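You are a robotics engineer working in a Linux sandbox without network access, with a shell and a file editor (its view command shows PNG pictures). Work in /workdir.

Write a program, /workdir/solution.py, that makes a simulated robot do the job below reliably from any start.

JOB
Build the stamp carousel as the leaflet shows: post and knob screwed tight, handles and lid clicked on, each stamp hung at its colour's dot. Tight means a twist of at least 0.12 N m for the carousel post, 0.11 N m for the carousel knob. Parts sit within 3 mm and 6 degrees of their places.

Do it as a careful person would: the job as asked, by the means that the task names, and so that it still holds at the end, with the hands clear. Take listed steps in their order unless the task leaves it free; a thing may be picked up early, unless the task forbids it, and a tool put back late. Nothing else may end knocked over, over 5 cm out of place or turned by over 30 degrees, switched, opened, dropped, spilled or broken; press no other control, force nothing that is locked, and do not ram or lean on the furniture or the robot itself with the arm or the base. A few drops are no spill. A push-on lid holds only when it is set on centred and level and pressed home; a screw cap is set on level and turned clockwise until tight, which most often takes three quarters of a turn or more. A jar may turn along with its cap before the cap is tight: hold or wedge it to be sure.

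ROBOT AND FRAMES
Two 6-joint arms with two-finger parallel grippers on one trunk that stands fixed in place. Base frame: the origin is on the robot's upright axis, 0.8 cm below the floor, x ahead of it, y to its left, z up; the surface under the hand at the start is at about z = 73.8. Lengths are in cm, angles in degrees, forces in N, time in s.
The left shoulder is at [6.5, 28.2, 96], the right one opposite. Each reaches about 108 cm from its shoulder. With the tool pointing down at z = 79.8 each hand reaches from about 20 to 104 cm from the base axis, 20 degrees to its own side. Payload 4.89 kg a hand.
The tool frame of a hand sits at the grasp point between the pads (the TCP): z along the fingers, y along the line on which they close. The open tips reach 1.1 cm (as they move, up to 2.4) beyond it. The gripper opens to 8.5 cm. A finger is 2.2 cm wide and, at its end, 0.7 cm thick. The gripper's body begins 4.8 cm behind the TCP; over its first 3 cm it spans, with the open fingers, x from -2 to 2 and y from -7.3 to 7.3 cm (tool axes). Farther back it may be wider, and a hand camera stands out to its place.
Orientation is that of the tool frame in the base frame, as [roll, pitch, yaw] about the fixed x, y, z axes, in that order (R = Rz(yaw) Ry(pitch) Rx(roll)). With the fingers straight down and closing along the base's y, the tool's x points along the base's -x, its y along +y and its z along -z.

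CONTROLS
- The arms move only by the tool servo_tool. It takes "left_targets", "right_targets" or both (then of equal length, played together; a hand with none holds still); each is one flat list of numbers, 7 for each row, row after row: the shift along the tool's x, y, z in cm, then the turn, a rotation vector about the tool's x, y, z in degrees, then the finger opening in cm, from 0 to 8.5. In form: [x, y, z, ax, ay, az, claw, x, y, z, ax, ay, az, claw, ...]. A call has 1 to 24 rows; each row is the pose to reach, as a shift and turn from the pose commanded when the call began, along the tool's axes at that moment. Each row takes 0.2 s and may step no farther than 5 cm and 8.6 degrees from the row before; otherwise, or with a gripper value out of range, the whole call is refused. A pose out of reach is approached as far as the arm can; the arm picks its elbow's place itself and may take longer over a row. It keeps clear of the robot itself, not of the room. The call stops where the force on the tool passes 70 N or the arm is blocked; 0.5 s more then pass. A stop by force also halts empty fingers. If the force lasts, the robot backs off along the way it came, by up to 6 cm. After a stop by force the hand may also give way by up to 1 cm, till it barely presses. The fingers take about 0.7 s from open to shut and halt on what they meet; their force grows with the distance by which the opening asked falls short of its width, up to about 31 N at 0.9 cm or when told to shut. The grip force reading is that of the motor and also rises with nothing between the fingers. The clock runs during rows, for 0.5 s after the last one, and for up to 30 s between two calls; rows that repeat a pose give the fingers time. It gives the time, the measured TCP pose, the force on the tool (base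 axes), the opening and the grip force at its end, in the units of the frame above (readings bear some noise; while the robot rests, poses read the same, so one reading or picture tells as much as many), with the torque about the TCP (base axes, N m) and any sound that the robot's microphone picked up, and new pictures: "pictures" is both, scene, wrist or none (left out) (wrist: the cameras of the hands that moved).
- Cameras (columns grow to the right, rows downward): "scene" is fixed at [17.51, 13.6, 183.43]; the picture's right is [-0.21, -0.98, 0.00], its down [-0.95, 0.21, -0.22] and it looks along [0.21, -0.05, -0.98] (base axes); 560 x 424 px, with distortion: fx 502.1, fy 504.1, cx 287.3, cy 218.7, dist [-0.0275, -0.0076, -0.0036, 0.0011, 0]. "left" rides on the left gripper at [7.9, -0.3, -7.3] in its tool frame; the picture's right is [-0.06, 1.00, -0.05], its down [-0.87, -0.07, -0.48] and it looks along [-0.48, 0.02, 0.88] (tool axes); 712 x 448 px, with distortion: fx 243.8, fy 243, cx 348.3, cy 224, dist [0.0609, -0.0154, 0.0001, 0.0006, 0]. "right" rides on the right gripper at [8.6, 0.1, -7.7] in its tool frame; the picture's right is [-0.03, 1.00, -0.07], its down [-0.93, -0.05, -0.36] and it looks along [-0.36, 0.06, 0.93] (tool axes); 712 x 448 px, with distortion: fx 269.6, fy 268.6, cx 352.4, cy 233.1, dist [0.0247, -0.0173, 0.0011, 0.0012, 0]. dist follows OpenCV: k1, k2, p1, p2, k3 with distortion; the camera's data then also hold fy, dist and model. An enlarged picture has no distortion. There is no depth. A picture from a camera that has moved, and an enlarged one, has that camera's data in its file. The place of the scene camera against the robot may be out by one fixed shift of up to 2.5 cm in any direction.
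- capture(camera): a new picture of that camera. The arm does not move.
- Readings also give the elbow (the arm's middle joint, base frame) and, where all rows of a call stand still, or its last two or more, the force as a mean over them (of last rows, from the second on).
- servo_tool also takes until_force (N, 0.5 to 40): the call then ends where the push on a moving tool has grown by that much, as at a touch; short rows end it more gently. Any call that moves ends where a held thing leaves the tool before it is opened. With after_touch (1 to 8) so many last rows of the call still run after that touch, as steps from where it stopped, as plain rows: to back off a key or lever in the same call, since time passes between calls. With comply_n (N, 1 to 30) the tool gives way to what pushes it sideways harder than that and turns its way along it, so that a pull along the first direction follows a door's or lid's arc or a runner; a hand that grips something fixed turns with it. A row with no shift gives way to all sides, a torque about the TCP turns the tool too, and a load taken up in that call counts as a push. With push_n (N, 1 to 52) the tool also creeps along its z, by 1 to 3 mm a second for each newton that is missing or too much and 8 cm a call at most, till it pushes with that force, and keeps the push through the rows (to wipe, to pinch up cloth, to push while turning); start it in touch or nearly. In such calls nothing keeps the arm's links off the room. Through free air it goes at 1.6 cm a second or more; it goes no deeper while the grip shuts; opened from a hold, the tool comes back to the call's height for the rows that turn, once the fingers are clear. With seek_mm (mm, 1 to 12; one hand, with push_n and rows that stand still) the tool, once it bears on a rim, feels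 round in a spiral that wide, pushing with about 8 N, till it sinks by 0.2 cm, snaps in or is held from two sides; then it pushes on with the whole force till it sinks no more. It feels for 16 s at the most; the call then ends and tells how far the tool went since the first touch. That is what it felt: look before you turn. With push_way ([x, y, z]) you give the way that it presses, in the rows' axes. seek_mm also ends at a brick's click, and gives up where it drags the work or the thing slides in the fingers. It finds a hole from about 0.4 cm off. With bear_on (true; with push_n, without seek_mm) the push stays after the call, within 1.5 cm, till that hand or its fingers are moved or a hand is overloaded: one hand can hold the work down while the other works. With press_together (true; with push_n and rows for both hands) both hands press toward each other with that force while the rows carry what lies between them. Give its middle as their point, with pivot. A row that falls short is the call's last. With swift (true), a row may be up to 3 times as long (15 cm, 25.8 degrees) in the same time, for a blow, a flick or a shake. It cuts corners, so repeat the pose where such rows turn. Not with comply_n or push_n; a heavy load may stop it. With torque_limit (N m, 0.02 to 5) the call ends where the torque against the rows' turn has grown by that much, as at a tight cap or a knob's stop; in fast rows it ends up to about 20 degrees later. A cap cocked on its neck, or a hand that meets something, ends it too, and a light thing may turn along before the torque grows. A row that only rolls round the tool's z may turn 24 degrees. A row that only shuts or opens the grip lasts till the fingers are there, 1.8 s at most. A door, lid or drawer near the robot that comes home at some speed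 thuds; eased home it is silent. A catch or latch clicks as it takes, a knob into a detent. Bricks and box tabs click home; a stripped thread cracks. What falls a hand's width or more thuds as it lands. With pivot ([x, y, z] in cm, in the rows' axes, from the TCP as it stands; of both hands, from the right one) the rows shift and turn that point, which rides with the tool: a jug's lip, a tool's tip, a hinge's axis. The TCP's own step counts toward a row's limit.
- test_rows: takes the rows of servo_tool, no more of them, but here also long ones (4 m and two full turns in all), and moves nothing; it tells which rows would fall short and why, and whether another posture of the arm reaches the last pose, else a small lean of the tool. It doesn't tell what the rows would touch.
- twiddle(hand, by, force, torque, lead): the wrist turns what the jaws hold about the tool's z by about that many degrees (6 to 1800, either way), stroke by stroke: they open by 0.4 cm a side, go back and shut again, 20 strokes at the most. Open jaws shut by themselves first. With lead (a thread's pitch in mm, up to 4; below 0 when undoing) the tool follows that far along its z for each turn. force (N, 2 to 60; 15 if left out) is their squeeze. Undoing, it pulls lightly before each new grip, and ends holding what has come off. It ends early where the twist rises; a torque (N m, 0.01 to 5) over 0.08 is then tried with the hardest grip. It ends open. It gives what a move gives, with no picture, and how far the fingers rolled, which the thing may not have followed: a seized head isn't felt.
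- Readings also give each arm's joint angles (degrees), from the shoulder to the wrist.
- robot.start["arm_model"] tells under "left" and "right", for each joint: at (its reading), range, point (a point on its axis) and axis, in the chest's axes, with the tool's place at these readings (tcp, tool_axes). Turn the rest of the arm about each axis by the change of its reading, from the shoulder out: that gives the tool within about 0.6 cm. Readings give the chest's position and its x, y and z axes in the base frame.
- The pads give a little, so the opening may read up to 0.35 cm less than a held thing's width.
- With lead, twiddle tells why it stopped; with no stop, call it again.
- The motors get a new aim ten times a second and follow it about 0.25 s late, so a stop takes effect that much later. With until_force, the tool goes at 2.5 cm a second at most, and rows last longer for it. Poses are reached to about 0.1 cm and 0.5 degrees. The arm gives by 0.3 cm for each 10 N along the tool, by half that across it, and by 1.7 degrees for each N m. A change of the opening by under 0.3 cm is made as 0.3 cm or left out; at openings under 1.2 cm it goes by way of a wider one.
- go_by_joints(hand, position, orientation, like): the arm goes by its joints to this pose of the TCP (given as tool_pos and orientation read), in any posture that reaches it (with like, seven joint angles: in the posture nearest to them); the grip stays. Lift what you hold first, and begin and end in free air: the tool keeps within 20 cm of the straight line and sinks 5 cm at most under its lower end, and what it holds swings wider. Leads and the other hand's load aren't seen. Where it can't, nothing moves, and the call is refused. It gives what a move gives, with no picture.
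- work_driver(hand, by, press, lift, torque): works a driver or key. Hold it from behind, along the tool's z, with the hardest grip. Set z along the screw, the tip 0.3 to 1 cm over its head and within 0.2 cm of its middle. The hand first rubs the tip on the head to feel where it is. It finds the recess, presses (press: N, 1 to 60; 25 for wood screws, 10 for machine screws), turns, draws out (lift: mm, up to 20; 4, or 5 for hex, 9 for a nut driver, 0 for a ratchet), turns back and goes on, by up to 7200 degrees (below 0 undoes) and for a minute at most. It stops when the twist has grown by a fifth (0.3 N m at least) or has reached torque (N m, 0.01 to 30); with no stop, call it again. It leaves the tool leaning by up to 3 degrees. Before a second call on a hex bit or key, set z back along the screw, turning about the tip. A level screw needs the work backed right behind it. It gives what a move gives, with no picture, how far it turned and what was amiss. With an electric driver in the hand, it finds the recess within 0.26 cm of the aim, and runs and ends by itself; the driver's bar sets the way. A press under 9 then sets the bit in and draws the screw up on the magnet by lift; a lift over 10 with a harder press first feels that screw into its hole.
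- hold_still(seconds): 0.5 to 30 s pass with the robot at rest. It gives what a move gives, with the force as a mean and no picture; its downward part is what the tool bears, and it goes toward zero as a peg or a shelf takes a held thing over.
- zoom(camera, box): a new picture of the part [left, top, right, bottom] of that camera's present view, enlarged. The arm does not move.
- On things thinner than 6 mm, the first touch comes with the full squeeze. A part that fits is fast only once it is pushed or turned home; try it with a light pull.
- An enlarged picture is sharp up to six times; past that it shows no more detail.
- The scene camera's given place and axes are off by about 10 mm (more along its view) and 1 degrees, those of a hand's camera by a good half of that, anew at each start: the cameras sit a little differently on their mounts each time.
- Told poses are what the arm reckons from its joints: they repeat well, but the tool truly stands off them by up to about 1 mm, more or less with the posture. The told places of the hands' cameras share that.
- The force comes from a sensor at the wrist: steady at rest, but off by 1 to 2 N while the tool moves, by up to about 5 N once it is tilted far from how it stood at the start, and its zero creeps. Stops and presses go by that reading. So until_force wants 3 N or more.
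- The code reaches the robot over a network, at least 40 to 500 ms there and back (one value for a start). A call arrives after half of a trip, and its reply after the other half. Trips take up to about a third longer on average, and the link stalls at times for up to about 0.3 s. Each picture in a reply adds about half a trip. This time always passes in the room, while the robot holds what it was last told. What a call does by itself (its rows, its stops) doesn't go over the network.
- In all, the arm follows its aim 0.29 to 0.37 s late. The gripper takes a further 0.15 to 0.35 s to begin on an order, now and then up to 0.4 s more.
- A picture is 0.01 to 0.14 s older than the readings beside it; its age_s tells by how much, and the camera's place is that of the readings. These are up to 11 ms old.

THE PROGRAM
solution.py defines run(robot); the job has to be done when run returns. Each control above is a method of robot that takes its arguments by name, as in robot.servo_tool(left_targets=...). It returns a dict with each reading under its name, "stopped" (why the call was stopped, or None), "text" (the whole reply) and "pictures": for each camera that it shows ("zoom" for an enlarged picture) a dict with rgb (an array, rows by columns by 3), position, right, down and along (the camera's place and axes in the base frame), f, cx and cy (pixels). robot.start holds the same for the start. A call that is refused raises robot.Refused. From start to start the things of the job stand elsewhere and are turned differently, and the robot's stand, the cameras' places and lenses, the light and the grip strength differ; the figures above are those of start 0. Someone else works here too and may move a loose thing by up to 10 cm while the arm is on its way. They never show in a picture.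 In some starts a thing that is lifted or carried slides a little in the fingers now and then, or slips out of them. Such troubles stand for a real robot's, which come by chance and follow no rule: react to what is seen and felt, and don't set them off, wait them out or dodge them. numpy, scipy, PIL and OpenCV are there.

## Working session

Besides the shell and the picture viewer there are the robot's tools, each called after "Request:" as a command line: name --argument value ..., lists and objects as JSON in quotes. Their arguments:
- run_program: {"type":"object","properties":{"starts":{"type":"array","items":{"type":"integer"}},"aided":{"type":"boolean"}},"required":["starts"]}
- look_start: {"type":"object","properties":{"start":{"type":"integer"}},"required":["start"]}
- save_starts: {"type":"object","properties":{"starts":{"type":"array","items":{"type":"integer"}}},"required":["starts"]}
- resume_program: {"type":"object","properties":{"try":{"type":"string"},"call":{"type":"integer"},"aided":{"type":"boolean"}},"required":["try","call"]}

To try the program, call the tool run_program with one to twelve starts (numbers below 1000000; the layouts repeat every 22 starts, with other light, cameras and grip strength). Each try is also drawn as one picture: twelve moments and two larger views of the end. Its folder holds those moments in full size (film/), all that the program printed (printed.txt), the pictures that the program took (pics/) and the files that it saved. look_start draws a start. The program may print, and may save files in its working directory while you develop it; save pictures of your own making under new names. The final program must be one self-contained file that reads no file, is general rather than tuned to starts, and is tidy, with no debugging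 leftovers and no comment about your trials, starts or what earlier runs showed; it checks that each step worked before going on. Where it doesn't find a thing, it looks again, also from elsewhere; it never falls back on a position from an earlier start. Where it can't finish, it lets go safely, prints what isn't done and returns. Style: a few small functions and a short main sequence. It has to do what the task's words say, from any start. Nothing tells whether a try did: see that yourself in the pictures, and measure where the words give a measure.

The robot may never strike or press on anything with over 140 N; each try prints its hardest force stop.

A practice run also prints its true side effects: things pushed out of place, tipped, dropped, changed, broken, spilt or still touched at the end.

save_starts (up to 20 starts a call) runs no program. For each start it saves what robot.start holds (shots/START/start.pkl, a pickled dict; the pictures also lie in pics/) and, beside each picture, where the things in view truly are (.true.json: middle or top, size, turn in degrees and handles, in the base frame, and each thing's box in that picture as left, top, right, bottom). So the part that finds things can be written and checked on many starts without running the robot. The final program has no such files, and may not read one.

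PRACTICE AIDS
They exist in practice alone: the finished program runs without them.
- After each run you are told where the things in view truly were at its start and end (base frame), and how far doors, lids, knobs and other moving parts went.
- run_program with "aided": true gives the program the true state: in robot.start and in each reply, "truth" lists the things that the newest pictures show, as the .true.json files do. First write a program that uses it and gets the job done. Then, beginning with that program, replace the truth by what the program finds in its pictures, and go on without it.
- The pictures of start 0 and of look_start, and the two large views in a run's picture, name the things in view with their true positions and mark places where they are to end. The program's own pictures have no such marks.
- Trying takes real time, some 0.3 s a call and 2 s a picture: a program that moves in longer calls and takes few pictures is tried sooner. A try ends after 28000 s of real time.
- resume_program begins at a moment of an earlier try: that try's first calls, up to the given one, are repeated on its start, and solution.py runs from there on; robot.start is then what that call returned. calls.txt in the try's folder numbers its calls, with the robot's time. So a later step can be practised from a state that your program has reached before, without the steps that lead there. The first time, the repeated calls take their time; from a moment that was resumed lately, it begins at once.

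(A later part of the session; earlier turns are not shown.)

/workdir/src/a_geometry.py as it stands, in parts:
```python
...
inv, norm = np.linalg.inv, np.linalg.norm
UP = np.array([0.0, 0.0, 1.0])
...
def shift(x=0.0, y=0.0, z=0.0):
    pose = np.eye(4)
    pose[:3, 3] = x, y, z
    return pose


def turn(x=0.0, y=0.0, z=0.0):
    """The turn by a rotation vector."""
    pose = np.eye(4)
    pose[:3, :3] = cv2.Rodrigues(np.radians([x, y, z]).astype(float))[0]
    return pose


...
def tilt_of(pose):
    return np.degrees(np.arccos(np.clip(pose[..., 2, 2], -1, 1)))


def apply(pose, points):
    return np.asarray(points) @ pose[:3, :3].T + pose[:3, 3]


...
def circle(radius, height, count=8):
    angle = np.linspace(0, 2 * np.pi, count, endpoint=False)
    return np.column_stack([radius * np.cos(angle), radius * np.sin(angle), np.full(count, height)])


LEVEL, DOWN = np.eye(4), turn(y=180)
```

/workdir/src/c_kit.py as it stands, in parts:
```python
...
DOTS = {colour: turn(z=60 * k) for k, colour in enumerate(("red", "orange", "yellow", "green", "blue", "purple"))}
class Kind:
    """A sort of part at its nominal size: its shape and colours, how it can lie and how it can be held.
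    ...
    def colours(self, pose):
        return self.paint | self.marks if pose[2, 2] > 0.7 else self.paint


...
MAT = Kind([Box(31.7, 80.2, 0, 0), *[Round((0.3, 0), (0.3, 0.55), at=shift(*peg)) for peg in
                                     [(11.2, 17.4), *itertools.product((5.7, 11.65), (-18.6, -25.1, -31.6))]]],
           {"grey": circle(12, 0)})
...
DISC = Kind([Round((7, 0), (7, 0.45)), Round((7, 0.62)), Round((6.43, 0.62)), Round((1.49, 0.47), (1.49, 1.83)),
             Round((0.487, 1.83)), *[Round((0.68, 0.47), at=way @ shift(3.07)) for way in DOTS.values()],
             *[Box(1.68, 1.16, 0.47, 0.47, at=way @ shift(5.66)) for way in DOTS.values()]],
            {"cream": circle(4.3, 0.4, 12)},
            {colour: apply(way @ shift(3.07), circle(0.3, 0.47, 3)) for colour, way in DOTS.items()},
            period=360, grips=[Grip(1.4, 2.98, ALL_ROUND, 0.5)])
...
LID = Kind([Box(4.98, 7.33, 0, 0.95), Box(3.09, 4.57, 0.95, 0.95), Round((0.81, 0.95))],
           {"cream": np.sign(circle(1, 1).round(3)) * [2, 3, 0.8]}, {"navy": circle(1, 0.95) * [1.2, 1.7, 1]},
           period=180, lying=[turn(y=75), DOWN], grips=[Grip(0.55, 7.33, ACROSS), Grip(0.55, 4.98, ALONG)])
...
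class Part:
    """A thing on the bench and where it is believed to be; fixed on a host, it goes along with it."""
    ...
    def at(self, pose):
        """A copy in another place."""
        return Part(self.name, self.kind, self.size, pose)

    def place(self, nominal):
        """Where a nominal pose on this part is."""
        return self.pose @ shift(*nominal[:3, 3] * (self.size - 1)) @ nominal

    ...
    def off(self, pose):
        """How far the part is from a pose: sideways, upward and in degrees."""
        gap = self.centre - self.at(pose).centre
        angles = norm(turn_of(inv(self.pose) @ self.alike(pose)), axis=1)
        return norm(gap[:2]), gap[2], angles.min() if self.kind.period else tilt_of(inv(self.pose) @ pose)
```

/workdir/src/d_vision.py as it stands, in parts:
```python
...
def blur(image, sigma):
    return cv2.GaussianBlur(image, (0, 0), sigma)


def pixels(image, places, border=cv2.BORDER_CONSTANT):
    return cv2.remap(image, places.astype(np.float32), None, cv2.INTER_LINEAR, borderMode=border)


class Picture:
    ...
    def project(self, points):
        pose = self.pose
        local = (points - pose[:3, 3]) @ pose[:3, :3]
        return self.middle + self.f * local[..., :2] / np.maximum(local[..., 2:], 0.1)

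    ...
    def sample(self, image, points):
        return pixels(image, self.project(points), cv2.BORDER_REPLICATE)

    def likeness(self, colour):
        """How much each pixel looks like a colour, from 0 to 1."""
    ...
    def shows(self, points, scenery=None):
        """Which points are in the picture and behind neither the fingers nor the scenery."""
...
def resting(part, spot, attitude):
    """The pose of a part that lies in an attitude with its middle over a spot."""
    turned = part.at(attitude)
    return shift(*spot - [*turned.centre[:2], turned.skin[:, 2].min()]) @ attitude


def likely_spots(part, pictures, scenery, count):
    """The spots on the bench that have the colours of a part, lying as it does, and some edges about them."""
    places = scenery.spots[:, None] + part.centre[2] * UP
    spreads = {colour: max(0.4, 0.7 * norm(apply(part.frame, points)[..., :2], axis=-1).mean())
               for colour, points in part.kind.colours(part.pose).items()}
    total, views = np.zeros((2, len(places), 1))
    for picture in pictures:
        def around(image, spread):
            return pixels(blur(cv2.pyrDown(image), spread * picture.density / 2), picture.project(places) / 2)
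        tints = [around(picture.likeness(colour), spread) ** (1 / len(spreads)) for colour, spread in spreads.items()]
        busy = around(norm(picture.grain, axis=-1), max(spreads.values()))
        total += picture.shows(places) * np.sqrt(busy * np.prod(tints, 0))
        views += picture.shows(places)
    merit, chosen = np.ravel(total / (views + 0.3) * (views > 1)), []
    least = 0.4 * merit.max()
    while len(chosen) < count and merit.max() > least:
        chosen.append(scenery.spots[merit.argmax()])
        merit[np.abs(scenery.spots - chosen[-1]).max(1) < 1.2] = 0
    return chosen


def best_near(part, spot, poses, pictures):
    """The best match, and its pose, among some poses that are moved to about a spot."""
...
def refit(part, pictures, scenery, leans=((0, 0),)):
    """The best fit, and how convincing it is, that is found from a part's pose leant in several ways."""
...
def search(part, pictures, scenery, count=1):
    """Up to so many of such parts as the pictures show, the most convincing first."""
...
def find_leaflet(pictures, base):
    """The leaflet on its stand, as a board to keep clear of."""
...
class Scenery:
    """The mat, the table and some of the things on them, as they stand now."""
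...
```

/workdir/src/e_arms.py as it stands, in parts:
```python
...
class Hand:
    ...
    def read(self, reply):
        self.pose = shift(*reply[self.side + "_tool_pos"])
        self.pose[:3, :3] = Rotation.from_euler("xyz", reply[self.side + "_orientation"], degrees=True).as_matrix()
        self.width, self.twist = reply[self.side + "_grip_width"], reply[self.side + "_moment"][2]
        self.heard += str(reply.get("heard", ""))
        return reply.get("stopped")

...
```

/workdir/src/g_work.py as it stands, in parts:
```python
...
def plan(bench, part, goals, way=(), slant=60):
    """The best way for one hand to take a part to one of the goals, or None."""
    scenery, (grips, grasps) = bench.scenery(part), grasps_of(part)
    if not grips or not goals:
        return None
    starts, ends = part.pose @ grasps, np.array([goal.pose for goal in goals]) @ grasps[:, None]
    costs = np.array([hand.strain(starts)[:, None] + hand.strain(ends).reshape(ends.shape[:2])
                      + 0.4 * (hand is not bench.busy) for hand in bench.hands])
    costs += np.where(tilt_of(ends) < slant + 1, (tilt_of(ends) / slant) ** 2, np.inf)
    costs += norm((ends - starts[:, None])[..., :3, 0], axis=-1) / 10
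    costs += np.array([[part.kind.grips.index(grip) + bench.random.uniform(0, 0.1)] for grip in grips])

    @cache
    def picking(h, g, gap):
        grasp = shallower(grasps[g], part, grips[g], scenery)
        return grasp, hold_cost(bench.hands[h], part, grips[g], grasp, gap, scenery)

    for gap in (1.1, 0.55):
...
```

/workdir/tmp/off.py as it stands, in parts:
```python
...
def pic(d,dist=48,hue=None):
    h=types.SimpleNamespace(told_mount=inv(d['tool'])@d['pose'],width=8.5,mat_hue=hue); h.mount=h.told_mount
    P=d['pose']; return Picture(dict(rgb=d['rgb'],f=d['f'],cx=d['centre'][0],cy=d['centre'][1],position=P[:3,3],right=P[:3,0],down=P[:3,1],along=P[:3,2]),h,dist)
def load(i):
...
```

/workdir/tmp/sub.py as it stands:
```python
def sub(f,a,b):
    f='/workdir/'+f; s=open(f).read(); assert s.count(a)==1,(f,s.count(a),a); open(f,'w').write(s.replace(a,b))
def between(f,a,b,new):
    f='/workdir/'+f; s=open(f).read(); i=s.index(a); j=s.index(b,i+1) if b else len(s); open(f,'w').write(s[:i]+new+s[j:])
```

```bash
cd /workdir && cat runs/018_start5/log.txt; echo; cat runs/018_start3/log.txt; cat tmp/off.py; cat tmp/lst.py
```

```text
37 94s calibrated left 0.00 [56.51 17.91 75.39] [0.32 -0.14 0.08]
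74 182s calibrated right 0.01 [56.44 17.88 75.33] [-0.11 -0.37 0.66]
80 196s base 0.67 1.01 [61.43 13.26 75.33] [0.00 0.00 2.10]
97 237s survey lid 0.70 [46.51 51.19 74.58] 1.35
97 237s survey pad 0.60 [58.33 36.00 74.94] 1.69
97 237s survey red 0.58 [49.68 -6.76 75.10] 2.52
97 237s survey orange 0.60 [42.56 -1.79 75.21] 2.16
97 237s survey yellow 0.52 [53.81 -31.22 74.50] 6.23
97 237s survey green 0.46 [53.51 -15.93 75.20] 1.09
97 237s survey blue 0.60 [43.07 -10.09 75.16] 2.57
97 237s survey purple 0.53 [41.38 -26.97 75.21] 3.23
97 237s survey bearing 0.88 [47.21 29.23 74.46] 1.99
97 237s survey knob 0.71 [47.51 8.35 75.30] 0.77
97 237s survey handle 0.63 [61.99 -19.84 76.70] 0.30
97 237s survey handle 0.46 [79.26 -21.04 74.51] 83.26
97 237s survey handle 0.43 [67.29 -14.92 75.08] 84.42
97 237s survey handle 0.43 [64.39 -8.71 75.09] 85.81
97 237s survey handle 0.39 [63.10 -14.53 75.06] 85.47
97 237s survey handle 0.23 [73.38 -6.30 74.37] 76.40
97 237s survey post 0.36 [65.78 29.22 79.60] 0.26
97 237s survey collar 0.74 [51.65 11.78 74.47] 1.04
97 237s DONE finding the parts
101 276s find post 0.53 [65.82 29.26 79.63] 0.06 moved [0.06 -0.04 0.27] ERR[0.02 -0.04 0.03] t0
101 276s seated? post 12.12 -1.29 0.00
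101 276s TROUBLE there is no way to take hold of the post
106 287s find post 0.51 [65.82 29.28 79.59] 0.05 moved [0.02 0.03 0.05] ERR[0.02 -0.02 -0.01] t0
106 287s seated? post 12.14 -1.32 0.00
106 287s TROUBLE there is no way to take hold of the post
111 298s find post 0.51 [65.82 29.27 79.61] 0.08 moved [0.02 -0.01 0.08] ERR[0.02 -0.03 0.01] t0
111 298s seated? post 12.14 -1.31 0.00
111 298s TROUBLE there is no way to take hold of the post
116 309s find post 0.50 [65.81 29.26 79.59] 0.09 moved [0.02 0.01 0.09] ERR[0.01 -0.04 -0.01] t0
116 309s seated? post 12.13 -1.32 0.00
116 309s TROUBLE there is no way to take hold of the post
121 320s find post 0.50 [65.81 29.28 79.62] 0.06 moved [0.02 -0.02 0.06] ERR[0.01 -0.02 0.02] t0
121 320s seated? post 12.14 -1.29 0.00
121 320s TROUBLE there is no way to take hold of the post
126 331s find post 0.48 [65.82 29.25 79.64] 0.10 moved [0.03 -0.02 0.10] ERR[0.02 -0.05 0.04] t0
126 331s seated? post 12.12 -1.28 0.00
126 331s TROUBLE there is no way to take hold of the post
131 342s find post 0.49 [65.80 29.27 79.66] 0.12 moved [0.03 -0.02 0.12] ERR[0.00 -0.03 0.06] t0
131 342s seated? post 12.13 -1.25 0.00
131 342s TROUBLE there is no way to take hold of the post
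134 354s END real 311 s cpu 77 s pics 57

35 82s calibrated left 0.01 [82.00 15.45 74.55] [0.12 0.30 -0.67]
73 171s calibrated right 0.01 [81.92 15.40 74.52] [0.10 0.12 0.71]
79 184s base 0.68 1.02 [86.27 10.06 74.52] [0.00 -0.00 -5.74]
98 226s survey lid 0.35 [100.34 -1.98 75.71] 75.89
98 226s survey pad 0.66 [70.59 33.21 74.07] 2.36
98 226s survey red 0.51 [76.71 -22.10 74.30] 1.45
98 226s survey orange 0.59 [70.88 -0.93 74.31] 5.81
98 226s survey yellow 0.62 [69.18 -7.48 74.30] 2.51
98 226s survey green 0.57 [69.68 -20.09 74.28] 2.45
98 226s survey blue 0.60 [65.94 -15.65 74.38] 3.27
98 226s survey purple 0.51 [64.65 3.25 74.27] 4.62
98 226s survey bearing 0.83 [80.30 28.75 73.55] 3.31
98 226s survey knob 0.68 [72.28 8.68 74.46] 1.23
98 226s survey handle 0.48 [95.15 -31.19 73.65] 84.51
98 226s survey handle 0.44 [84.91 -18.84 74.21] 85.67
98 226s survey handle 0.42 [92.65 -6.38 74.25] 83.69
98 226s survey handle 0.41 [86.85 -5.92 74.12] 83.66
98 226s survey handle 0.40 [105.39 -15.22 73.61] 85.15
98 226s survey handle 0.35 [86.26 -22.86 74.24] 86.65
98 226s survey post 0.48 [91.69 25.92 78.82] 0.18
98 226s survey collar 0.76 [94.17 34.85 73.63] 3.85
98 226s DONE finding the parts
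102 265s find post 0.53 [91.68 25.95 78.83] 0.19 moved [0.04 -0.01 0.06] ERR[-0.02 -0.05 0.03] t0
102 265s seated? post 12.13 -1.35 0.00
102 265s TROUBLE there is no way to take hold of the post
107 276s find post 0.53 [91.67 25.95 78.82] 0.21 moved [0.01 0.00 0.21] ERR[-0.03 -0.05 0.02] t0
107 276s seated? post 12.13 -1.35 0.00
107 276s TROUBLE there is no way to take hold of the post
112 289s find post 0.53 [91.68 25.94 78.82] 0.18 moved [0.02 0.01 0.18] ERR[-0.02 -0.06 0.02] t0
112 289s seated? post 12.12 -1.37 0.00
112 289s TROUBLE there is no way to take hold of the post
117 300s find post 0.52 [91.67 25.92 78.84] 0.20 moved [0.02 -0.03 0.20] ERR[-0.03 -0.08 0.04] t0
117 300s seated? post 12.10 -1.33 0.00
117 300s TROUBLE there is no way to take hold of the post
122 312s find post 0.51 [91.69 25.96 78.84] 0.08 moved [0.04 -0.00 0.08] ERR[-0.01 -0.04 0.04] t0
122 312s seated? post 12.14 -1.34 0.00
122 312s TROUBLE there is no way to take hold of the post
127 325s find post 0.51 [91.67 25.93 78.84] 0.08 moved [0.03 -0.01 0.08] ERR[-0.03 -0.07 0.04] t0
127 325s seated? post 12.11 -1.33 0.00
127 325s TROUBLE there is no way to take hold of the post
132 336s find post 0.55 [91.68 25.94 78.84] 0.23 moved [0.02 0.00 0.23] ERR[-0.02 -0.06 0.04] t0
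132 336s seated? post 12.13 -1.34 0.00
132 336s TROUBLE there is no way to take hold of the post
135 349s END real 309 s cpu 75 s pics 57
import pickle,sys,glob,time,types
exec(''.join(open(f).read() for f in sorted(glob.glob('/workdir/src/*.py'))))
np.set_printoptions(suppress=True,linewidth=200,precision=2)
cv2.setNumThreads(1)
def pic(d,dist=48,hue=None):
    h=types.SimpleNamespace(told_mount=inv(d['tool'])@d['pose'],width=8.5,mat_hue=hue); h.mount=h.told_mount
    P=d['pose']; return Picture(dict(rgb=d['rgb'],f=d['f'],cx=d['centre'][0],cy=d['centre'][1],position=P[:3,3],right=P[:3,0],down=P[:3,1],along=P[:3,2]),h,dist)
def load(i):
    D=pickle.load(open(f'/workdir/runs/009_start{i}/survey.pkl','rb'))
    S=[pic(p) for p in D['survey']]; base=Part('base',BASE,1.01,D['logo'][0]@inv(LOGO)); hue={}
    for k in (0,1):
        g=lattice(base.pose@shift(-7,0,-1.35),12,30,1)
        hue['lr'[k]]=np.median(np.vstack([p.sample(p.hues,g)[p.shows(g)] for p in S[4*k:4*k+4]]),0)
        for p in S[4*k:4*k+4]: p.hand.mat_hue=hue['lr'[k]]
    B=[pic(p,25,hue['l']) for t,ps in D['close'] if t['name']=='base' for p in ps]
    gs=[base.at(D['logo'][0]@turn(z=a)@inv(LOGO)) for a in (-6,-3,0,3,6)]
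    sc=[fit(g,B,None,(1,1,0,0,0,10,.03),.7) for g in gs]; base=gs[np.argmax(sc)]
    return D,S,base,hue,sc

def world(i,verbose=True):
    D,S,base,hue,sc=load(i); s=base.size
    mat=Part('mat',MAT,s,base.place(shift(-5.67,0,-1.35))); p0=mat.pose; lf=find_leaflet([pic(p) for p in D['leaf']],base)
    parts=[base,lf]; fit(mat,S,Scenery(parts,mat),FLAT,1.5); out=f'{i} mat {norm((inv(p0)@mat.pose)[:3,3]):.2f}'; t0=time.time()
    for name,kind,n in [('disc',DISC,1),('lid',LID,1),('pad',PAD,1)]+[(c,block_kind(c),1) for c in DOTS]+[('bearing',BEARING,1),('knob',KNOB,1),('handle',HANDLE,6),('post',POST,1),('collar',COLLAR,1)]:
        t=time.time(); P=search(Part(name,kind,s),S,Scenery(parts,mat),n); F=search.last; parts=parts+F[:n]
        err=[min([norm(f.centre-t['centre']) for f in F[:n]]+[99]) for t in D['truth'] if name in t['name'].split()]
        out+=f' | {name[:4]} '+','.join('%.0f'%(100*f.score) for f in F[:n])+('/%.0f'%max([0]+[100*g.score for _,g in search.all if abs(tilt_of(g.pose)-tilt_of(F[0].pose))>30 and norm(g.centre-F[0].centre)<2]) if F else '')+(' t%.0f'%tilt_of(P[0]) if n==1 and P and tilt_of(P[0])>5 else '')+('(%.0f)'%(100*F[n].score) if len(F)>n else '')+(' ERR%s'%np.round(err,1) if err and max(err)>.35 else '')+(' %.0fs'%(time.time()-t) if time.time()-t>8 else '')
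    print(out,'%.0fs'%(time.time()-t0),flush=True)
    pickle.dump((s,mat.pose,[(p.name,p.pose,p.kind.solids[0].__dict__ if p.name=='leaflet' else 0) for p in parts]),open(f'/workdir/tmp/world{i}.pkl','wb'))
    return S,parts
def draw(p,parts):
    im=np.ascontiguousarray(np.clip(p.rgb[...,::-1]*1.3,0,255).astype(np.uint8))
    for q in parts:
        for a in p.project(p.edges_of(q,None)[:,:3]): cv2.circle(im,tuple(np.int32(a*16)),8,(255,0,255),-1,cv2.LINE_AA,4)
    return im
if __name__=='__main__':
    CONVINCING=.08
    for i in map(int,sys.argv[1:]):
        S,parts=world(i); I=[draw(S[k],parts) for k in (0,2,4,5)]
        cv2.imwrite(f'/workdir/tmp/w{i}.png',np.vstack([np.hstack(I[:2]),np.hstack(I[2:])]))
import json,sys,pickle
for i in map(int,sys.argv[1:]):
    T={}
    for c in ('scene','left','right'):
        for t in json.load(open(f'shots/{i}/pics/000_{c}.true.json'))['things']:
            T[(t['name'],tuple(t['centre']))]=t
    s=pickle.load(open(f'shots/{i}/start.pkl','rb'))
    print('==',i,s['pictures']['scene']['position'],s['pictures']['scene']['f'],s['pictures']['left']['f'],s['pictures']['right']['f'])
    print(' | '.join(f"{k[0].replace('stamp ','').replace('carousel ','').replace(' block','')} {k[1][0]:.0f},{k[1][1]:.0f},{k[1][2]:.1f}"+(f" t{t['tilt']}" if t.get('tilt') else '') for k,t in sorted(T.items())))
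```

View /workdir/start0/pics/000_scene.png

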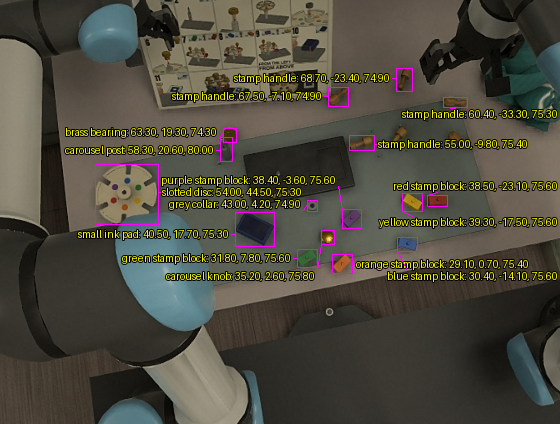

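```bash
cd /workdir && cat tmp/sub.py && PYTHONPATH=tmp python3 - <<'E'
from sub import *
sub('src/g_work.py','''    costs += np.where(tilt_of(ends) < slant + 1, (tilt_of(ends) / slant) ** 2, np.inf)
''','''    slants = tilt_of(ends @ DOWN)
    costs += np.where(slants < slant + 1, (slants / slant) ** 2, np.inf)
''')
sub('tmp/off.py',"tilt_of(P[0]) if n==1 and P and tilt_of(P[0])>5","tilt_of(P[0].pose) if n==1 and P and tilt_of(P[0].pose)>5")
E
cat > tmp/dd.py <<'E'
import sys; sys.argv=sys.argv[:1]+sys.argv[1:]
exec(open('/workdir/tmp/off.py').read().split("if __name__")[0])
for i in map(int,sys.argv[1:]):
    D,S,base,hue,sc=load(i); s=base.size
    mat=Part('mat',MAT,s,base.place(shift(-5.67,0,-1.35))); lf=find_leaflet([pic(p) for p in D['leaf']],base)
    sce=Scenery([base,lf],mat); part=Part('disc',DISC,s)
    T=[t for t in D['truth'] if 'disc' in t['name']]
    pose=resting(part,0*UP,LEVEL)
    spots=likely_spots(part.at(pose),S,sce,14)
    print(i,[t['centre'] for t in T],np.array(spots).round(0).tolist())
    P=search(part,S,sce); print([(round(a,2),b.centre) for a,b in search.all])
E
python3 tmp/dd.py 5 3 0
```

```text
def sub(f,a,b):
    f='/workdir/'+f; s=open(f).read(); assert s.count(a)==1,(f,s.count(a),a); open(f,'w').write(s.replace(a,b))
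def between(f,a,b,new):
    f='/workdir/'+f; s=open(f).read(); i=s.index(a); j=s.index(b,i+1) if b else len(s); open(f,'w').write(s[:i]+new+s[j:])
5 [[59.4, 47.9, 75.0]] [[65.0, -15.0, 74.0], [65.0, -13.0, 74.0], [63.0, -15.0, 74.0], [66.0, -14.0, 74.0], [64.0, -16.0, 74.0], [66.0, -13.0, 74.0], [63.0, -13.0, 74.0], [65.0, -16.0, 74.0], [65.0, -12.0, 74.0], [63.0, -16.0, 74.0], [63.0, -12.0, 74.0], [66.0, -12.0, 74.0], [67.0, -14.0, 74.0], [65.0, -11.0, 74.0]]
[(np.float64(0.02), array([ 66.28, -11.42,  74.83])), (np.float64(0.01), array([ 65.59, -11.32,  74.85])), (np.float64(0.01), array([ 67.03, -12.91,  74.88]))]
3 [[98.0, 45.7, 74.1]] [[88.0, -5.0, 73.0], [90.0, -5.0, 73.0], [85.0, -21.0, 73.0], [91.0, -5.0, 73.0], [87.0, -5.0, 73.0], [84.0, -20.0, 73.0], [89.0, -4.0, 73.0], [86.0, -20.0, 73.0], [88.0, -6.0, 73.0], [85.0, -23.0, 73.0], [90.0, -4.0, 73.0], [89.0, -7.0, 73.0], [84.0, -22.0, 73.0], [88.0, -4.0, 73.0]]
[(np.float64(0.01), array([ 86.07, -20.34,  74.06])), (np.float64(0.01), array([ 85.6 , -20.44,  74.35])), (np.float64(0.02), array([ 85.3 , -23.57,  74.26]))]
0 [[54.0, 44.5, 75.3]] [[63.0, -42.0, 74.0], [62.0, -42.0, 74.0], [57.0, -45.0, 74.0], [61.0, -42.0, 74.0], [63.0, -41.0, 74.0], [60.0, -43.0, 74.0], [58.0, -44.0, 74.0], [62.0, -41.0, 74.0], [61.0, -43.0, 74.0], [60.0, -42.0, 74.0], [58.0, -45.0, 74.0], [54.0, -9.0, 74.0], [62.0, -43.0, 74.0], [56.0, -45.0, 74.0]]
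[(np.float64(-0.0), array([ 60.22, -43.81,  74.66])), (np.float64(-0.0), array([ 61.35, -42.75,  74.58])), (np.float64(0.0), array([ 61.41, -44.13,  74.67]))]
```

```bash
cd /workdir && PYTHONPATH=tmp python3 - <<'E'
from sub import *
sub('src/d_vision.py','''        tints = [around(picture.likeness(colour), spread) ** (1 / len(spreads)) for colour, spread in spreads.items()]
        busy = around(norm(picture.grain, axis=-1), max(spreads.values()))
        total += picture.shows(places) * np.sqrt(busy * np.prod(tints, 0))
''','''        tints = [around(picture.likeness(colour) ** 2, spread) for colour, spread in spreads.items()]
        busy = around(norm(picture.grain, axis=-1), max(spreads.values()))
        total += picture.shows(places) * np.sqrt(busy) * np.prod(tints, 0) ** (0.4 / len(tints))
''')
E
python3 tmp/dd.py 5 3 0 1
```

```text
5 [[59.4, 47.9, 75.0]] [[58.0, 48.0, 74.0], [65.0, -15.0, 74.0], [65.0, -13.0, 74.0], [63.0, -15.0, 74.0], [60.0, 48.0, 74.0], [66.0, -14.0, 74.0], [64.0, -16.0, 74.0], [58.0, 49.0, 74.0], [63.0, -13.0, 74.0], [65.0, -16.0, 74.0], [66.0, -13.0, 74.0], [59.0, 46.0, 74.0], [63.0, -16.0, 74.0], [65.0, -12.0, 74.0]]
[(np.float64(0.59), array([59.39, 47.82, 75.02])), (np.float64(0.59), array([59.39, 47.82, 75.02])), (np.float64(0.59), array([59.39, 47.82, 75.02]))]
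3 [[98.0, 45.7, 74.1]] [[98.0, 45.0, 73.0], [96.0, 45.0, 73.0], [98.0, 46.0, 73.0], [99.0, 45.0, 73.0], [98.0, 44.0, 73.0], [96.0, 44.0, 73.0], [97.0, 46.0, 73.0], [99.0, 43.0, 73.0], [76.0, -22.0, 73.0], [97.0, 42.0, 73.0], [95.0, -38.0, 73.0], [95.0, 45.0, 73.0], [99.0, 46.0, 73.0], [85.0, -21.0, 73.0]]
[(np.float64(0.58), array([97.81, 45.55, 74.17])), (np.float64(0.58), array([97.81, 45.55, 74.17])), (np.float64(0.58), array([97.81, 45.55, 74.17]))]
0 [[54.0, 44.5, 75.3]] [[54.0, 44.0, 74.0], [63.0, -42.0, 74.0], [61.0, -42.0, 74.0], [54.0, 46.0, 74.0], [53.0, 44.0, 74.0], [60.0, -43.0, 74.0], [57.0, -45.0, 74.0], [59.0, -44.0, 74.0], [56.0, 45.0, 74.0], [63.0, -41.0, 74.0], [54.0, 43.0, 74.0], [58.0, -45.0, 74.0], [61.0, -43.0, 74.0], [61.0, -41.0, 74.0]]
[(np.float64(0.62), array([53.94, 44.53, 75.37])), (np.float64(0.62), array([53.94, 44.53, 75.37])), (np.float64(0.62), array([53.94, 44.53, 75.37]))]
1 [[78.9, 41.2, 73.9]] [[79.0, 40.0, 73.0], [80.0, 40.0, 73.0], [79.0, 42.0, 73.0], [79.0, 39.0, 73.0], [78.0, 42.0, 73.0], [77.0, 40.0, 73.0], [80.0, 39.0, 73.0], [80.0, 42.0, 73.0], [81.0, 41.0, 73.0], [77.0, 39.0, 73.0], [84.0, -15.0, 73.0], [79.0, 43.0, 73.0], [81.0, 39.0, 73.0], [83.0, -15.0, 73.0]]
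[(np.float64(0.64), array([78.95, 41.19, 73.85])), (np.float64(0.64), array([78.95, 41.19, 73.85])), (np.float64(0.64), array([78.95, 41.19, 73.85]))]
```

```bash
cd /workdir && PYTHONPATH=tmp python3 - <<'E'
from sub import *
between('src/d_vision.py','''    spreads = {colour: max(0.4''','''        views += picture''','''    colours = part.kind.colours(part.pose)
    spreads = [max(0.4, 0.7 * norm(apply(part.frame, points)[..., :2], axis=-1).mean()) for points in colours.values()]
    total, views = np.zeros((2, len(places), 1))
    for picture in pictures:
        def around(image, spread):
            return pixels(blur(cv2.pyrDown(image), spread * picture.density / 2), picture.project(places) / 2)
        tints = [around(picture.likeness(colour) ** 2, spread) + 1e-9 for colour, spread in zip(colours, spreads)]
        tint = np.exp(0.4 * np.average(np.log(tints), 0, [points.size for points in colours.values()]))
        total += picture.shows(places) * tint * np.sqrt(around(norm(picture.grain, axis=-1), max(spreads)))
''')
E
python3 tmp/dd.py 5 0; (python3 tmp/off.py 0 1 2 3 4 5 > tmp/o1.txt 2>&1 &  python3 tmp/off.py 6 7 8 9 10 11 > tmp/o2.txt 2>&1; wait); cat tmp/o1.txt tmp/o2.txt
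```

```text
5 [[59.4, 47.9, 75.0]] [[59.0, 48.0, 74.0], [58.0, 48.0, 74.0], [59.0, 49.0, 74.0], [59.0, 46.0, 74.0], [58.0, 49.0, 74.0], [60.0, 48.0, 74.0], [60.0, 46.0, 74.0], [60.0, 49.0, 74.0], [57.0, 46.0, 74.0], [65.0, -15.0, 74.0], [65.0, -13.0, 74.0], [66.0, -14.0, 74.0], [63.0, -15.0, 74.0], [66.0, -13.0, 74.0]]
[(np.float64(0.59), array([59.39, 47.82, 75.02])), (np.float64(0.59), array([59.39, 47.82, 75.02])), (np.float64(0.59), array([59.39, 47.82, 75.02]))]
0 [[54.0, 44.5, 75.3]] [[54.0, 44.0, 74.0], [54.0, 46.0, 74.0], [53.0, 44.0, 74.0], [56.0, 44.0, 74.0], [54.0, 43.0, 74.0], [56.0, 46.0, 74.0], [53.0, 46.0, 74.0], [53.0, 43.0, 74.0], [63.0, -41.0, 74.0], [61.0, -41.0, 74.0], [57.0, -45.0, 74.0], [56.0, 43.0, 74.0], [54.0, 47.0, 74.0], [60.0, -42.0, 74.0]]
[(np.float64(0.62), array([53.94, 44.53, 75.37])), (np.float64(0.62), array([53.94, 44.53, 75.37])), (np.float64(0.62), array([53.94, 44.53, 75.37]))]
0 mat 0.15 | disc 62/0(62) | lid 78/0(36) | pad 64/20(7) | red 51/33 t10 | oran 51/41 t12(13) | yell 53/38(16) | gree 56/29(25) | blue 56/36(13) | purp 57/42 | bear 61/0(34) | knob 68/28(39) | hand 47,42,41,39,38,35/0(14) | post 46/0(21) | coll 73/0(29) 41s
1 mat 0.09 | disc 64/0(64) | lid 71/0(29) | pad 63/42 | red 49/38 t12 | oran 56/37(11) | yell 58/36(16) | gree 46/28(12) | blue 61/37(18) | purp 25/25 t146 ERR[0.4] | bear 75/0(30) | knob 75/24(24) | hand 49,44,43,43,39,37/10(14) | post 39/0(18) | coll 75/0(49) 41s
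2 mat 0.03 | disc  ERR[99] | lid 20/0(18) | pad 59/35 | red 58/40(13) | oran 58/41(15) | yell 59/28(20) | gree 36/27 t7(23) | blue 54/29(17) | purp 52/38 | bear 87/34(38) | knob 69/25(36) | hand 65,63,52,50,46,45/0(23) | post 41/0(29) | coll 77/0(39) 41s
3 mat 0.06 | disc 58/0(58) | lid 14/0(12) | pad 11/0(11) ERR[35.3] | red 55/33 | oran 53/34 t6(20) | yell 61/36(20) | gree 60/39(12) | blue 61/39(14) | purp 52/30(6) | bear 85/0(33) | knob 69/28(47) | hand 51,45,43,41,36,35/0(23) | post 44/0(19) | coll 72/0(31) 43s
4 mat 0.18 | disc 64/0(64) | lid 27/0 t71(17) | pad 66/43(9) | red 54/48 t10 | oran 57/31(13) | yell 57/32 t6(16) | gree 57/29(12) | blue 57/41(18) | purp 54/27 | bear 90/14(33) | knob 73/26(50) | hand 64,47,45,43,42,41/0(19) | post 41/0(27) | coll 80/0(28) 42s
5 mat 0.15 | disc 59/0(59) | lid 33/0 t76(20) | pad 61/36 | red 56/37 | oran 61/33(18) | yell 56/41(20) | gree 47/37(13) | blue 62/36(17) | purp 51/33 t9 | bear 87/25(33) | knob 68/31(32) | hand 62,45,42,41,38,14/0(12) ERR[0.7 0.1 0.1 0.1] | post 37/0(30) | coll 72/0(25) 42s
6 mat 0.15 | disc 65/0(65) | lid 43/0 t75(33) | pad 57/41(7) | red 60/30 | oran 60/32(15) | yell 66/38(23) | gree 58/33 t15(12) | blue 63/35(13) | purp 53/28 | bear 85/24(31) | knob 71/23(27) | hand 45,44,43,43,41,38/15(18) | post 42/0(25) | coll 66/0(25) 40s
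7 mat 0.15 | disc 59/0(59) | lid 30/0 t73(20) | pad 59/33 | red 50/34(19) | oran 58/28(13) | yell 61/35(16) | gree 51/29 t5(12) | blue 56/31(13) | purp 56/27 | bear 89/27(31) | knob 69/24(51) | hand 48,42,38,38,33,21/0(20) ERR[0.1 9.3 0.1 0.1] | post 47/0(22) | coll 75/0(30) 43s
8 mat 0.19 | disc  ERR[99] | lid 37/0 t70(30) | pad 56/6(6) | red 53/33(5) | oran 59/35(18) | yell 58/41 t6(16) | gree 45/42 t166(15) ERR[0.5] | blue 50/35(16) | purp 55/33(32) | bear 88/24(23) | knob 67/24(39) | hand 42,42,39,38,37,37/0(16) | post 43/0(21) | coll 65/0(46) 40s
9 mat 0.03 | disc 63/0(63) | lid 67/0(26) | pad 58/11 | red 61/40 | oran 57/37(10) | yell 61/32(15) | gree 52/24(7) | blue 53/26(19) | purp 56/35 | bear 76/0(31) | knob 64/24(30) | hand 66,65,52,46,44,35/0(14) | post 43/0(23) | coll 66/0(26) 42s
10 mat 0.14 | disc 64/0(64) | lid 37/0 t67(31) | pad 63/31 | red 29/25 t89 | oran 60/33 t5(16) | yell 52/39(18) | gree 44/36 t11(15) | blue 59/41(12) | purp 58/34 | bear 87/0(31) | knob 68/27(25) | hand 65,62,44,39,36,35/0(9) | post 42/0(21) | coll 78/0(29) 42s
11 mat 0.09 | disc 62/0(62) | lid 69/0(28) | pad 49/40 | red 62/35 | oran 58/38(12) | yell 58/28(17) | gree 57/36(12) | blue 59/39(18) | purp 54/24(19) | bear 88/28(28) | knob 65/31(23) | hand 49,48,45,42,40,38/0(16) | post 40/0(25) | coll 73/0(34) 39s
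```

```bash
cd /workdir && python3 tmp/dd.py 2 8; python3 - <<'E'
import cv2,numpy as np
I=[cv2.imread(f'/workdir/tmp/w{i}.png') for i in (2,3,5,8)]
I=[i[:i.shape[0]//2] for i in I]
cv2.imwrite('/workdir/tmp/m.png',cv2.resize(np.vstack(I),None,fx=.8,fy=.8,interpolation=cv2.INTER_AREA))
E
```

```text
2 [[96.7, 57.1, 74.1]] [[90.0, -28.0, 73.0], [92.0, -28.0, 73.0], [89.0, -28.0, 73.0], [90.0, -30.0, 73.0], [91.0, -27.0, 73.0], [89.0, -30.0, 73.0], [89.0, -27.0, 73.0], [92.0, -30.0, 73.0], [92.0, -27.0, 73.0], [88.0, -28.0, 73.0], [89.0, -31.0, 73.0], [93.0, -29.0, 73.0], [88.0, -29.0, 73.0], [88.0, -27.0, 73.0]]
[(np.float64(0.0), array([ 89.76, -29.08,  73.46])), (np.float64(0.0), array([ 89.69, -29.04,  73.51])), (np.float64(0.0), array([ 90.75, -29.13,  73.28]))]
8 [[67.1, 38.3, 74.4]] [[54.0, -47.0, 73.0], [55.0, -47.0, 73.0], [53.0, -47.0, 73.0], [53.0, -48.0, 73.0], [54.0, -48.0, 73.0], [54.0, -46.0, 73.0], [57.0, -47.0, 73.0], [55.0, -46.0, 73.0], [52.0, -48.0, 73.0], [53.0, -46.0, 73.0], [57.0, -46.0, 73.0], [56.0, -49.0, 73.0], [52.0, -50.0, 73.0], [51.0, -47.0, 73.0]]
[(np.float64(0.01), array([ 52.72, -47.85,  74.24])), (np.float64(0.01), array([ 53.19, -47.96,  74.07])), (np.float64(0.01), array([ 52.82, -47.66,  74.  ]))]
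```

View /workdir/tmp/m.png

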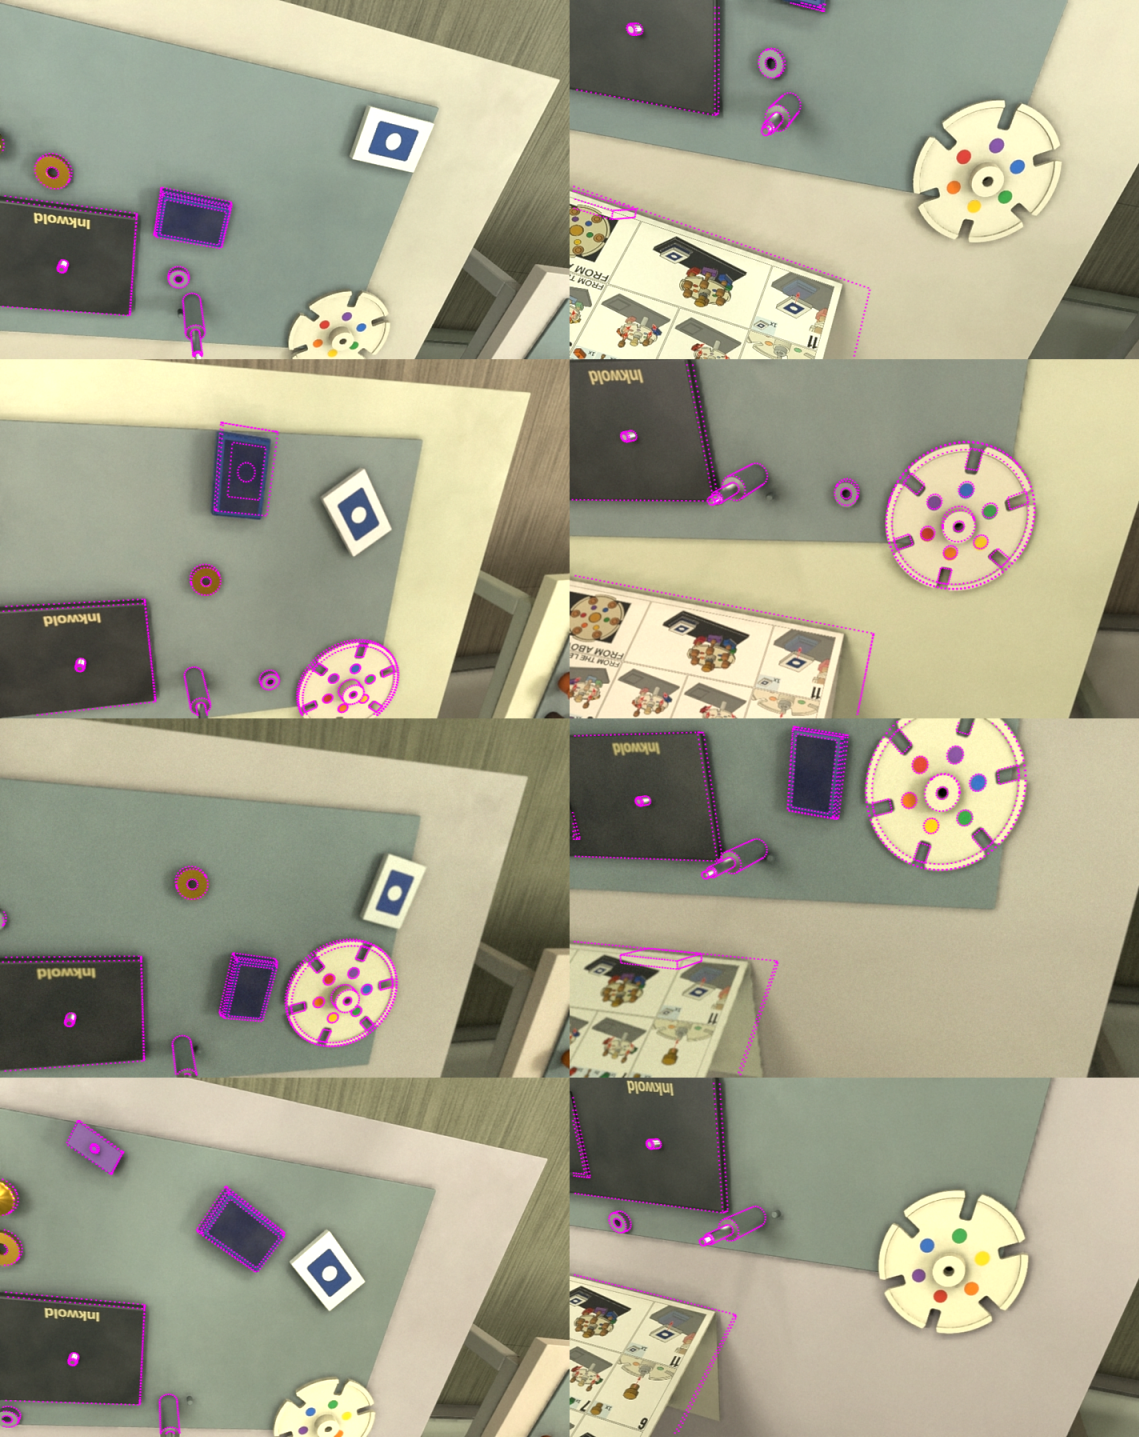

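```bash
cd /workdir && cat > tmp/dd2.py <<'E'
import sys
exec(open('/workdir/tmp/off.py').read().split("if __name__")[0])
for i in map(int,sys.argv[1:]):
    D,S,base,hue,sc=load(i); s=base.size
    mat=Part('mat',MAT,s,base.place(shift(-5.67,0,-1.35))); lf=find_leaflet([pic(p) for p in D['leaf']],base)
    sce=Scenery([base,lf],mat); part=Part('disc',DISC,s)
    T=[t for t in D['truth'] if 'disc' in t['name']][0]
    def get(part,spot):
        poses=[turn(z=y)@resting(part,0*UP,LEVEL) for y in range(0,360,7)]
        g=best_near(part,np.array([*spot[:2],mat.pose[2,3]]),poses,S[:4])[1]
        return refit(g,S[:4],sce)
    sc,g=get(part,T['centre'])
    def hues(g,c):
        pts=apply(g.frame,g.kind.colours(g.pose)[c].reshape(-1,3)); H=[]
        for p in S[:4]:
            q=pts[p.shows(pts)]
            if len(q): H.append(p.sample(p.hues,q[None])[0]-p.hand.mat_hue)
        return np.median(np.vstack(H),0)
    # lid: blue blobs
    part=Part('lid',LID,s); K=Kind(LID.solids,{'blue':circle(1,.95)})
    sp=likely_spots(Part('x',K,s,LEVEL),S[:4],Scenery([base,lf,g],mat),12)
    s2,l=max((get(part,x) for x in sp),key=first)
    print(i,'%.2f'%sc,'mat',hue['l'],'cream',hues(g,'cream'),'lid %.2f'%s2,hues(l,'cream'),hues(l,'navy'),'\n    ',*[hues(g,c) for c in DOTS],flush=True)
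E
(python3 tmp/dd2.py 0 1 2 3 4 5 > tmp/o1.txt 2>&1 &  python3 tmp/dd2.py 6 7 8 9 10 11 > tmp/o2.txt 2>&1; wait); cat tmp/o1.txt tmp/o2.txt
```

```text
0 0.62 mat [-0.01 -0.14  4.75] cream [ 0.12 -0.11  0.4 ] lid 0.78 [ 0.07 -0.01  0.46] [-0.15  0.53 -0.64] 
     [ 1.21 -0.06 -0.82] [ 0.75 -0.99 -0.19] [ 0.29 -1.61  0.31] [-0.8  -0.72 -0.01] [-0.53  0.6  -0.33] [ 0.51  0.72 -0.61]
1 0.64 mat [-0.16 -0.13  4.79] cream [ 0.1  -0.09  0.43] lid 0.71 [ 0.08 -0.02  0.57] [-0.17  0.45 -0.5 ] 
     [ 0.95 -0.23 -0.67] [ 0.58 -0.82 -0.13] [ 0.2  -1.11  0.32] [-0.63 -0.47  0.05] [-0.34  0.53 -0.27] [ 0.44  0.58 -0.57]
2 0.63 mat [-0.09 -0.09  4.75] cream [ 0.11 -0.1   0.52] lid 0.44 [ 0.09 -0.03  0.62] [-0.25  0.51 -0.42] 
     [ 1.17 -0.07 -0.65] [ 0.72 -0.88 -0.13] [ 0.27 -1.36  0.38] [-0.65 -0.62  0.16] [-0.47  0.56 -0.15] [ 0.48  0.68 -0.44]
3 0.58 mat [-0.03 -0.12  4.75] cream [ 0.1  -0.09  0.41] lid 0.52 [0.08 0.   0.56] [-0.22  0.48 -0.51] 
     [ 1.05 -0.2  -0.79] [ 0.64 -0.9  -0.17] [ 0.22 -1.17  0.32] [-0.7  -0.54  0.05] [-0.43  0.57 -0.3 ] [ 0.45  0.63 -0.59]
4 0.64 mat [-0.11 -0.07  5.05] cream [ 0.11 -0.08  0.44] lid 0.61 [0.08 0.01 0.46] [-0.2   0.48 -0.58] 
     [ 1.07 -0.04 -0.67] [ 0.65 -0.77 -0.1 ] [ 0.25 -1.2   0.34] [-0.69 -0.59 -0.02] [-0.43  0.52 -0.3 ] [ 0.45  0.61 -0.51]
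5 0.59 mat [-0.08 -0.13  4.61] cream [ 0.11 -0.13  0.62] lid 0.60 [ 0.07 -0.04  0.67] [-0.18  0.55 -0.43] 
     [ 1.14 -0.23 -0.52] [ 0.72 -1.18 -0.11] [ 0.26 -1.77  0.5 ] [-0.79 -0.64  0.28] [-0.48  0.61 -0.06] [ 0.5   0.69 -0.31]
6 0.65 mat [ 0.05 -0.14  4.57] cream [ 0.11 -0.11  0.52] lid 0.62 [ 0.07 -0.03  0.57] [-0.19  0.53 -0.49] 
     [ 1.15 -0.14 -0.7 ] [ 0.7  -1.   -0.11] [ 0.26 -1.59  0.42] [-0.76 -0.66  0.2 ] [-0.51  0.59 -0.19] [ 0.47  0.66 -0.48]
7 0.59 mat [-0.02 -0.13  4.66] cream [ 0.12 -0.08  0.46] lid 0.47 [ 0.08 -0.01  0.56] [-0.25  0.53 -0.52] 
     [ 1.23  0.17 -0.82] [ 0.77 -0.69 -0.15] [ 0.31 -1.45  0.34] [-0.78 -0.78  0.12] [-0.6   0.55 -0.23] [ 0.5   0.74 -0.56]
8 0.66 mat [-0.06 -0.13  4.79] cream [ 0.1  -0.12  0.51] lid 0.63 [ 0.07 -0.02  0.63] [-0.2   0.51 -0.5 ] 
     [ 1.07 -0.23 -0.71] [ 0.65 -0.99 -0.06] [ 0.23 -1.36  0.43] [-0.73 -0.56  0.16] [-0.45  0.58 -0.21] [ 0.48  0.63 -0.55]
9 0.63 mat [-0.03 -0.14  4.92] cream [ 0.1  -0.09  0.43] lid 0.67 [ 0.04 -0.01  0.63] [-0.16  0.49 -0.43] 
     [ 1.   -0.13 -0.65] [ 0.62 -0.79 -0.13] [ 0.23 -1.16  0.32] [-0.64 -0.51  0.06] [-0.38  0.54 -0.25] [ 0.44  0.61 -0.55]
10 0.64 mat [-0.03 -0.2   4.74] cream [ 0.1  -0.11  0.58] lid 0.45 [ 0.08 -0.03  0.66] [-0.25  0.51 -0.42] 
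     [ 1.03 -0.2  -0.51] [ 0.64 -0.95  0.04] [ 0.23 -1.38  0.51] [-0.7  -0.57  0.24] [-0.42  0.56 -0.18] [ 0.46  0.63 -0.45]
11 0.62 mat [ 0.01 -0.01  4.67] cream [ 0.09 -0.1   0.46] lid 0.69 [ 0.07 -0.02  0.61] [-0.16  0.49 -0.47] 
     [ 1.01 -0.22 -0.63] [ 0.63 -0.92 -0.07] [ 0.23 -1.27  0.37] [-0.66 -0.54  0.05] [-0.38  0.56 -0.33] [ 0.46  0.61 -0.53]
```

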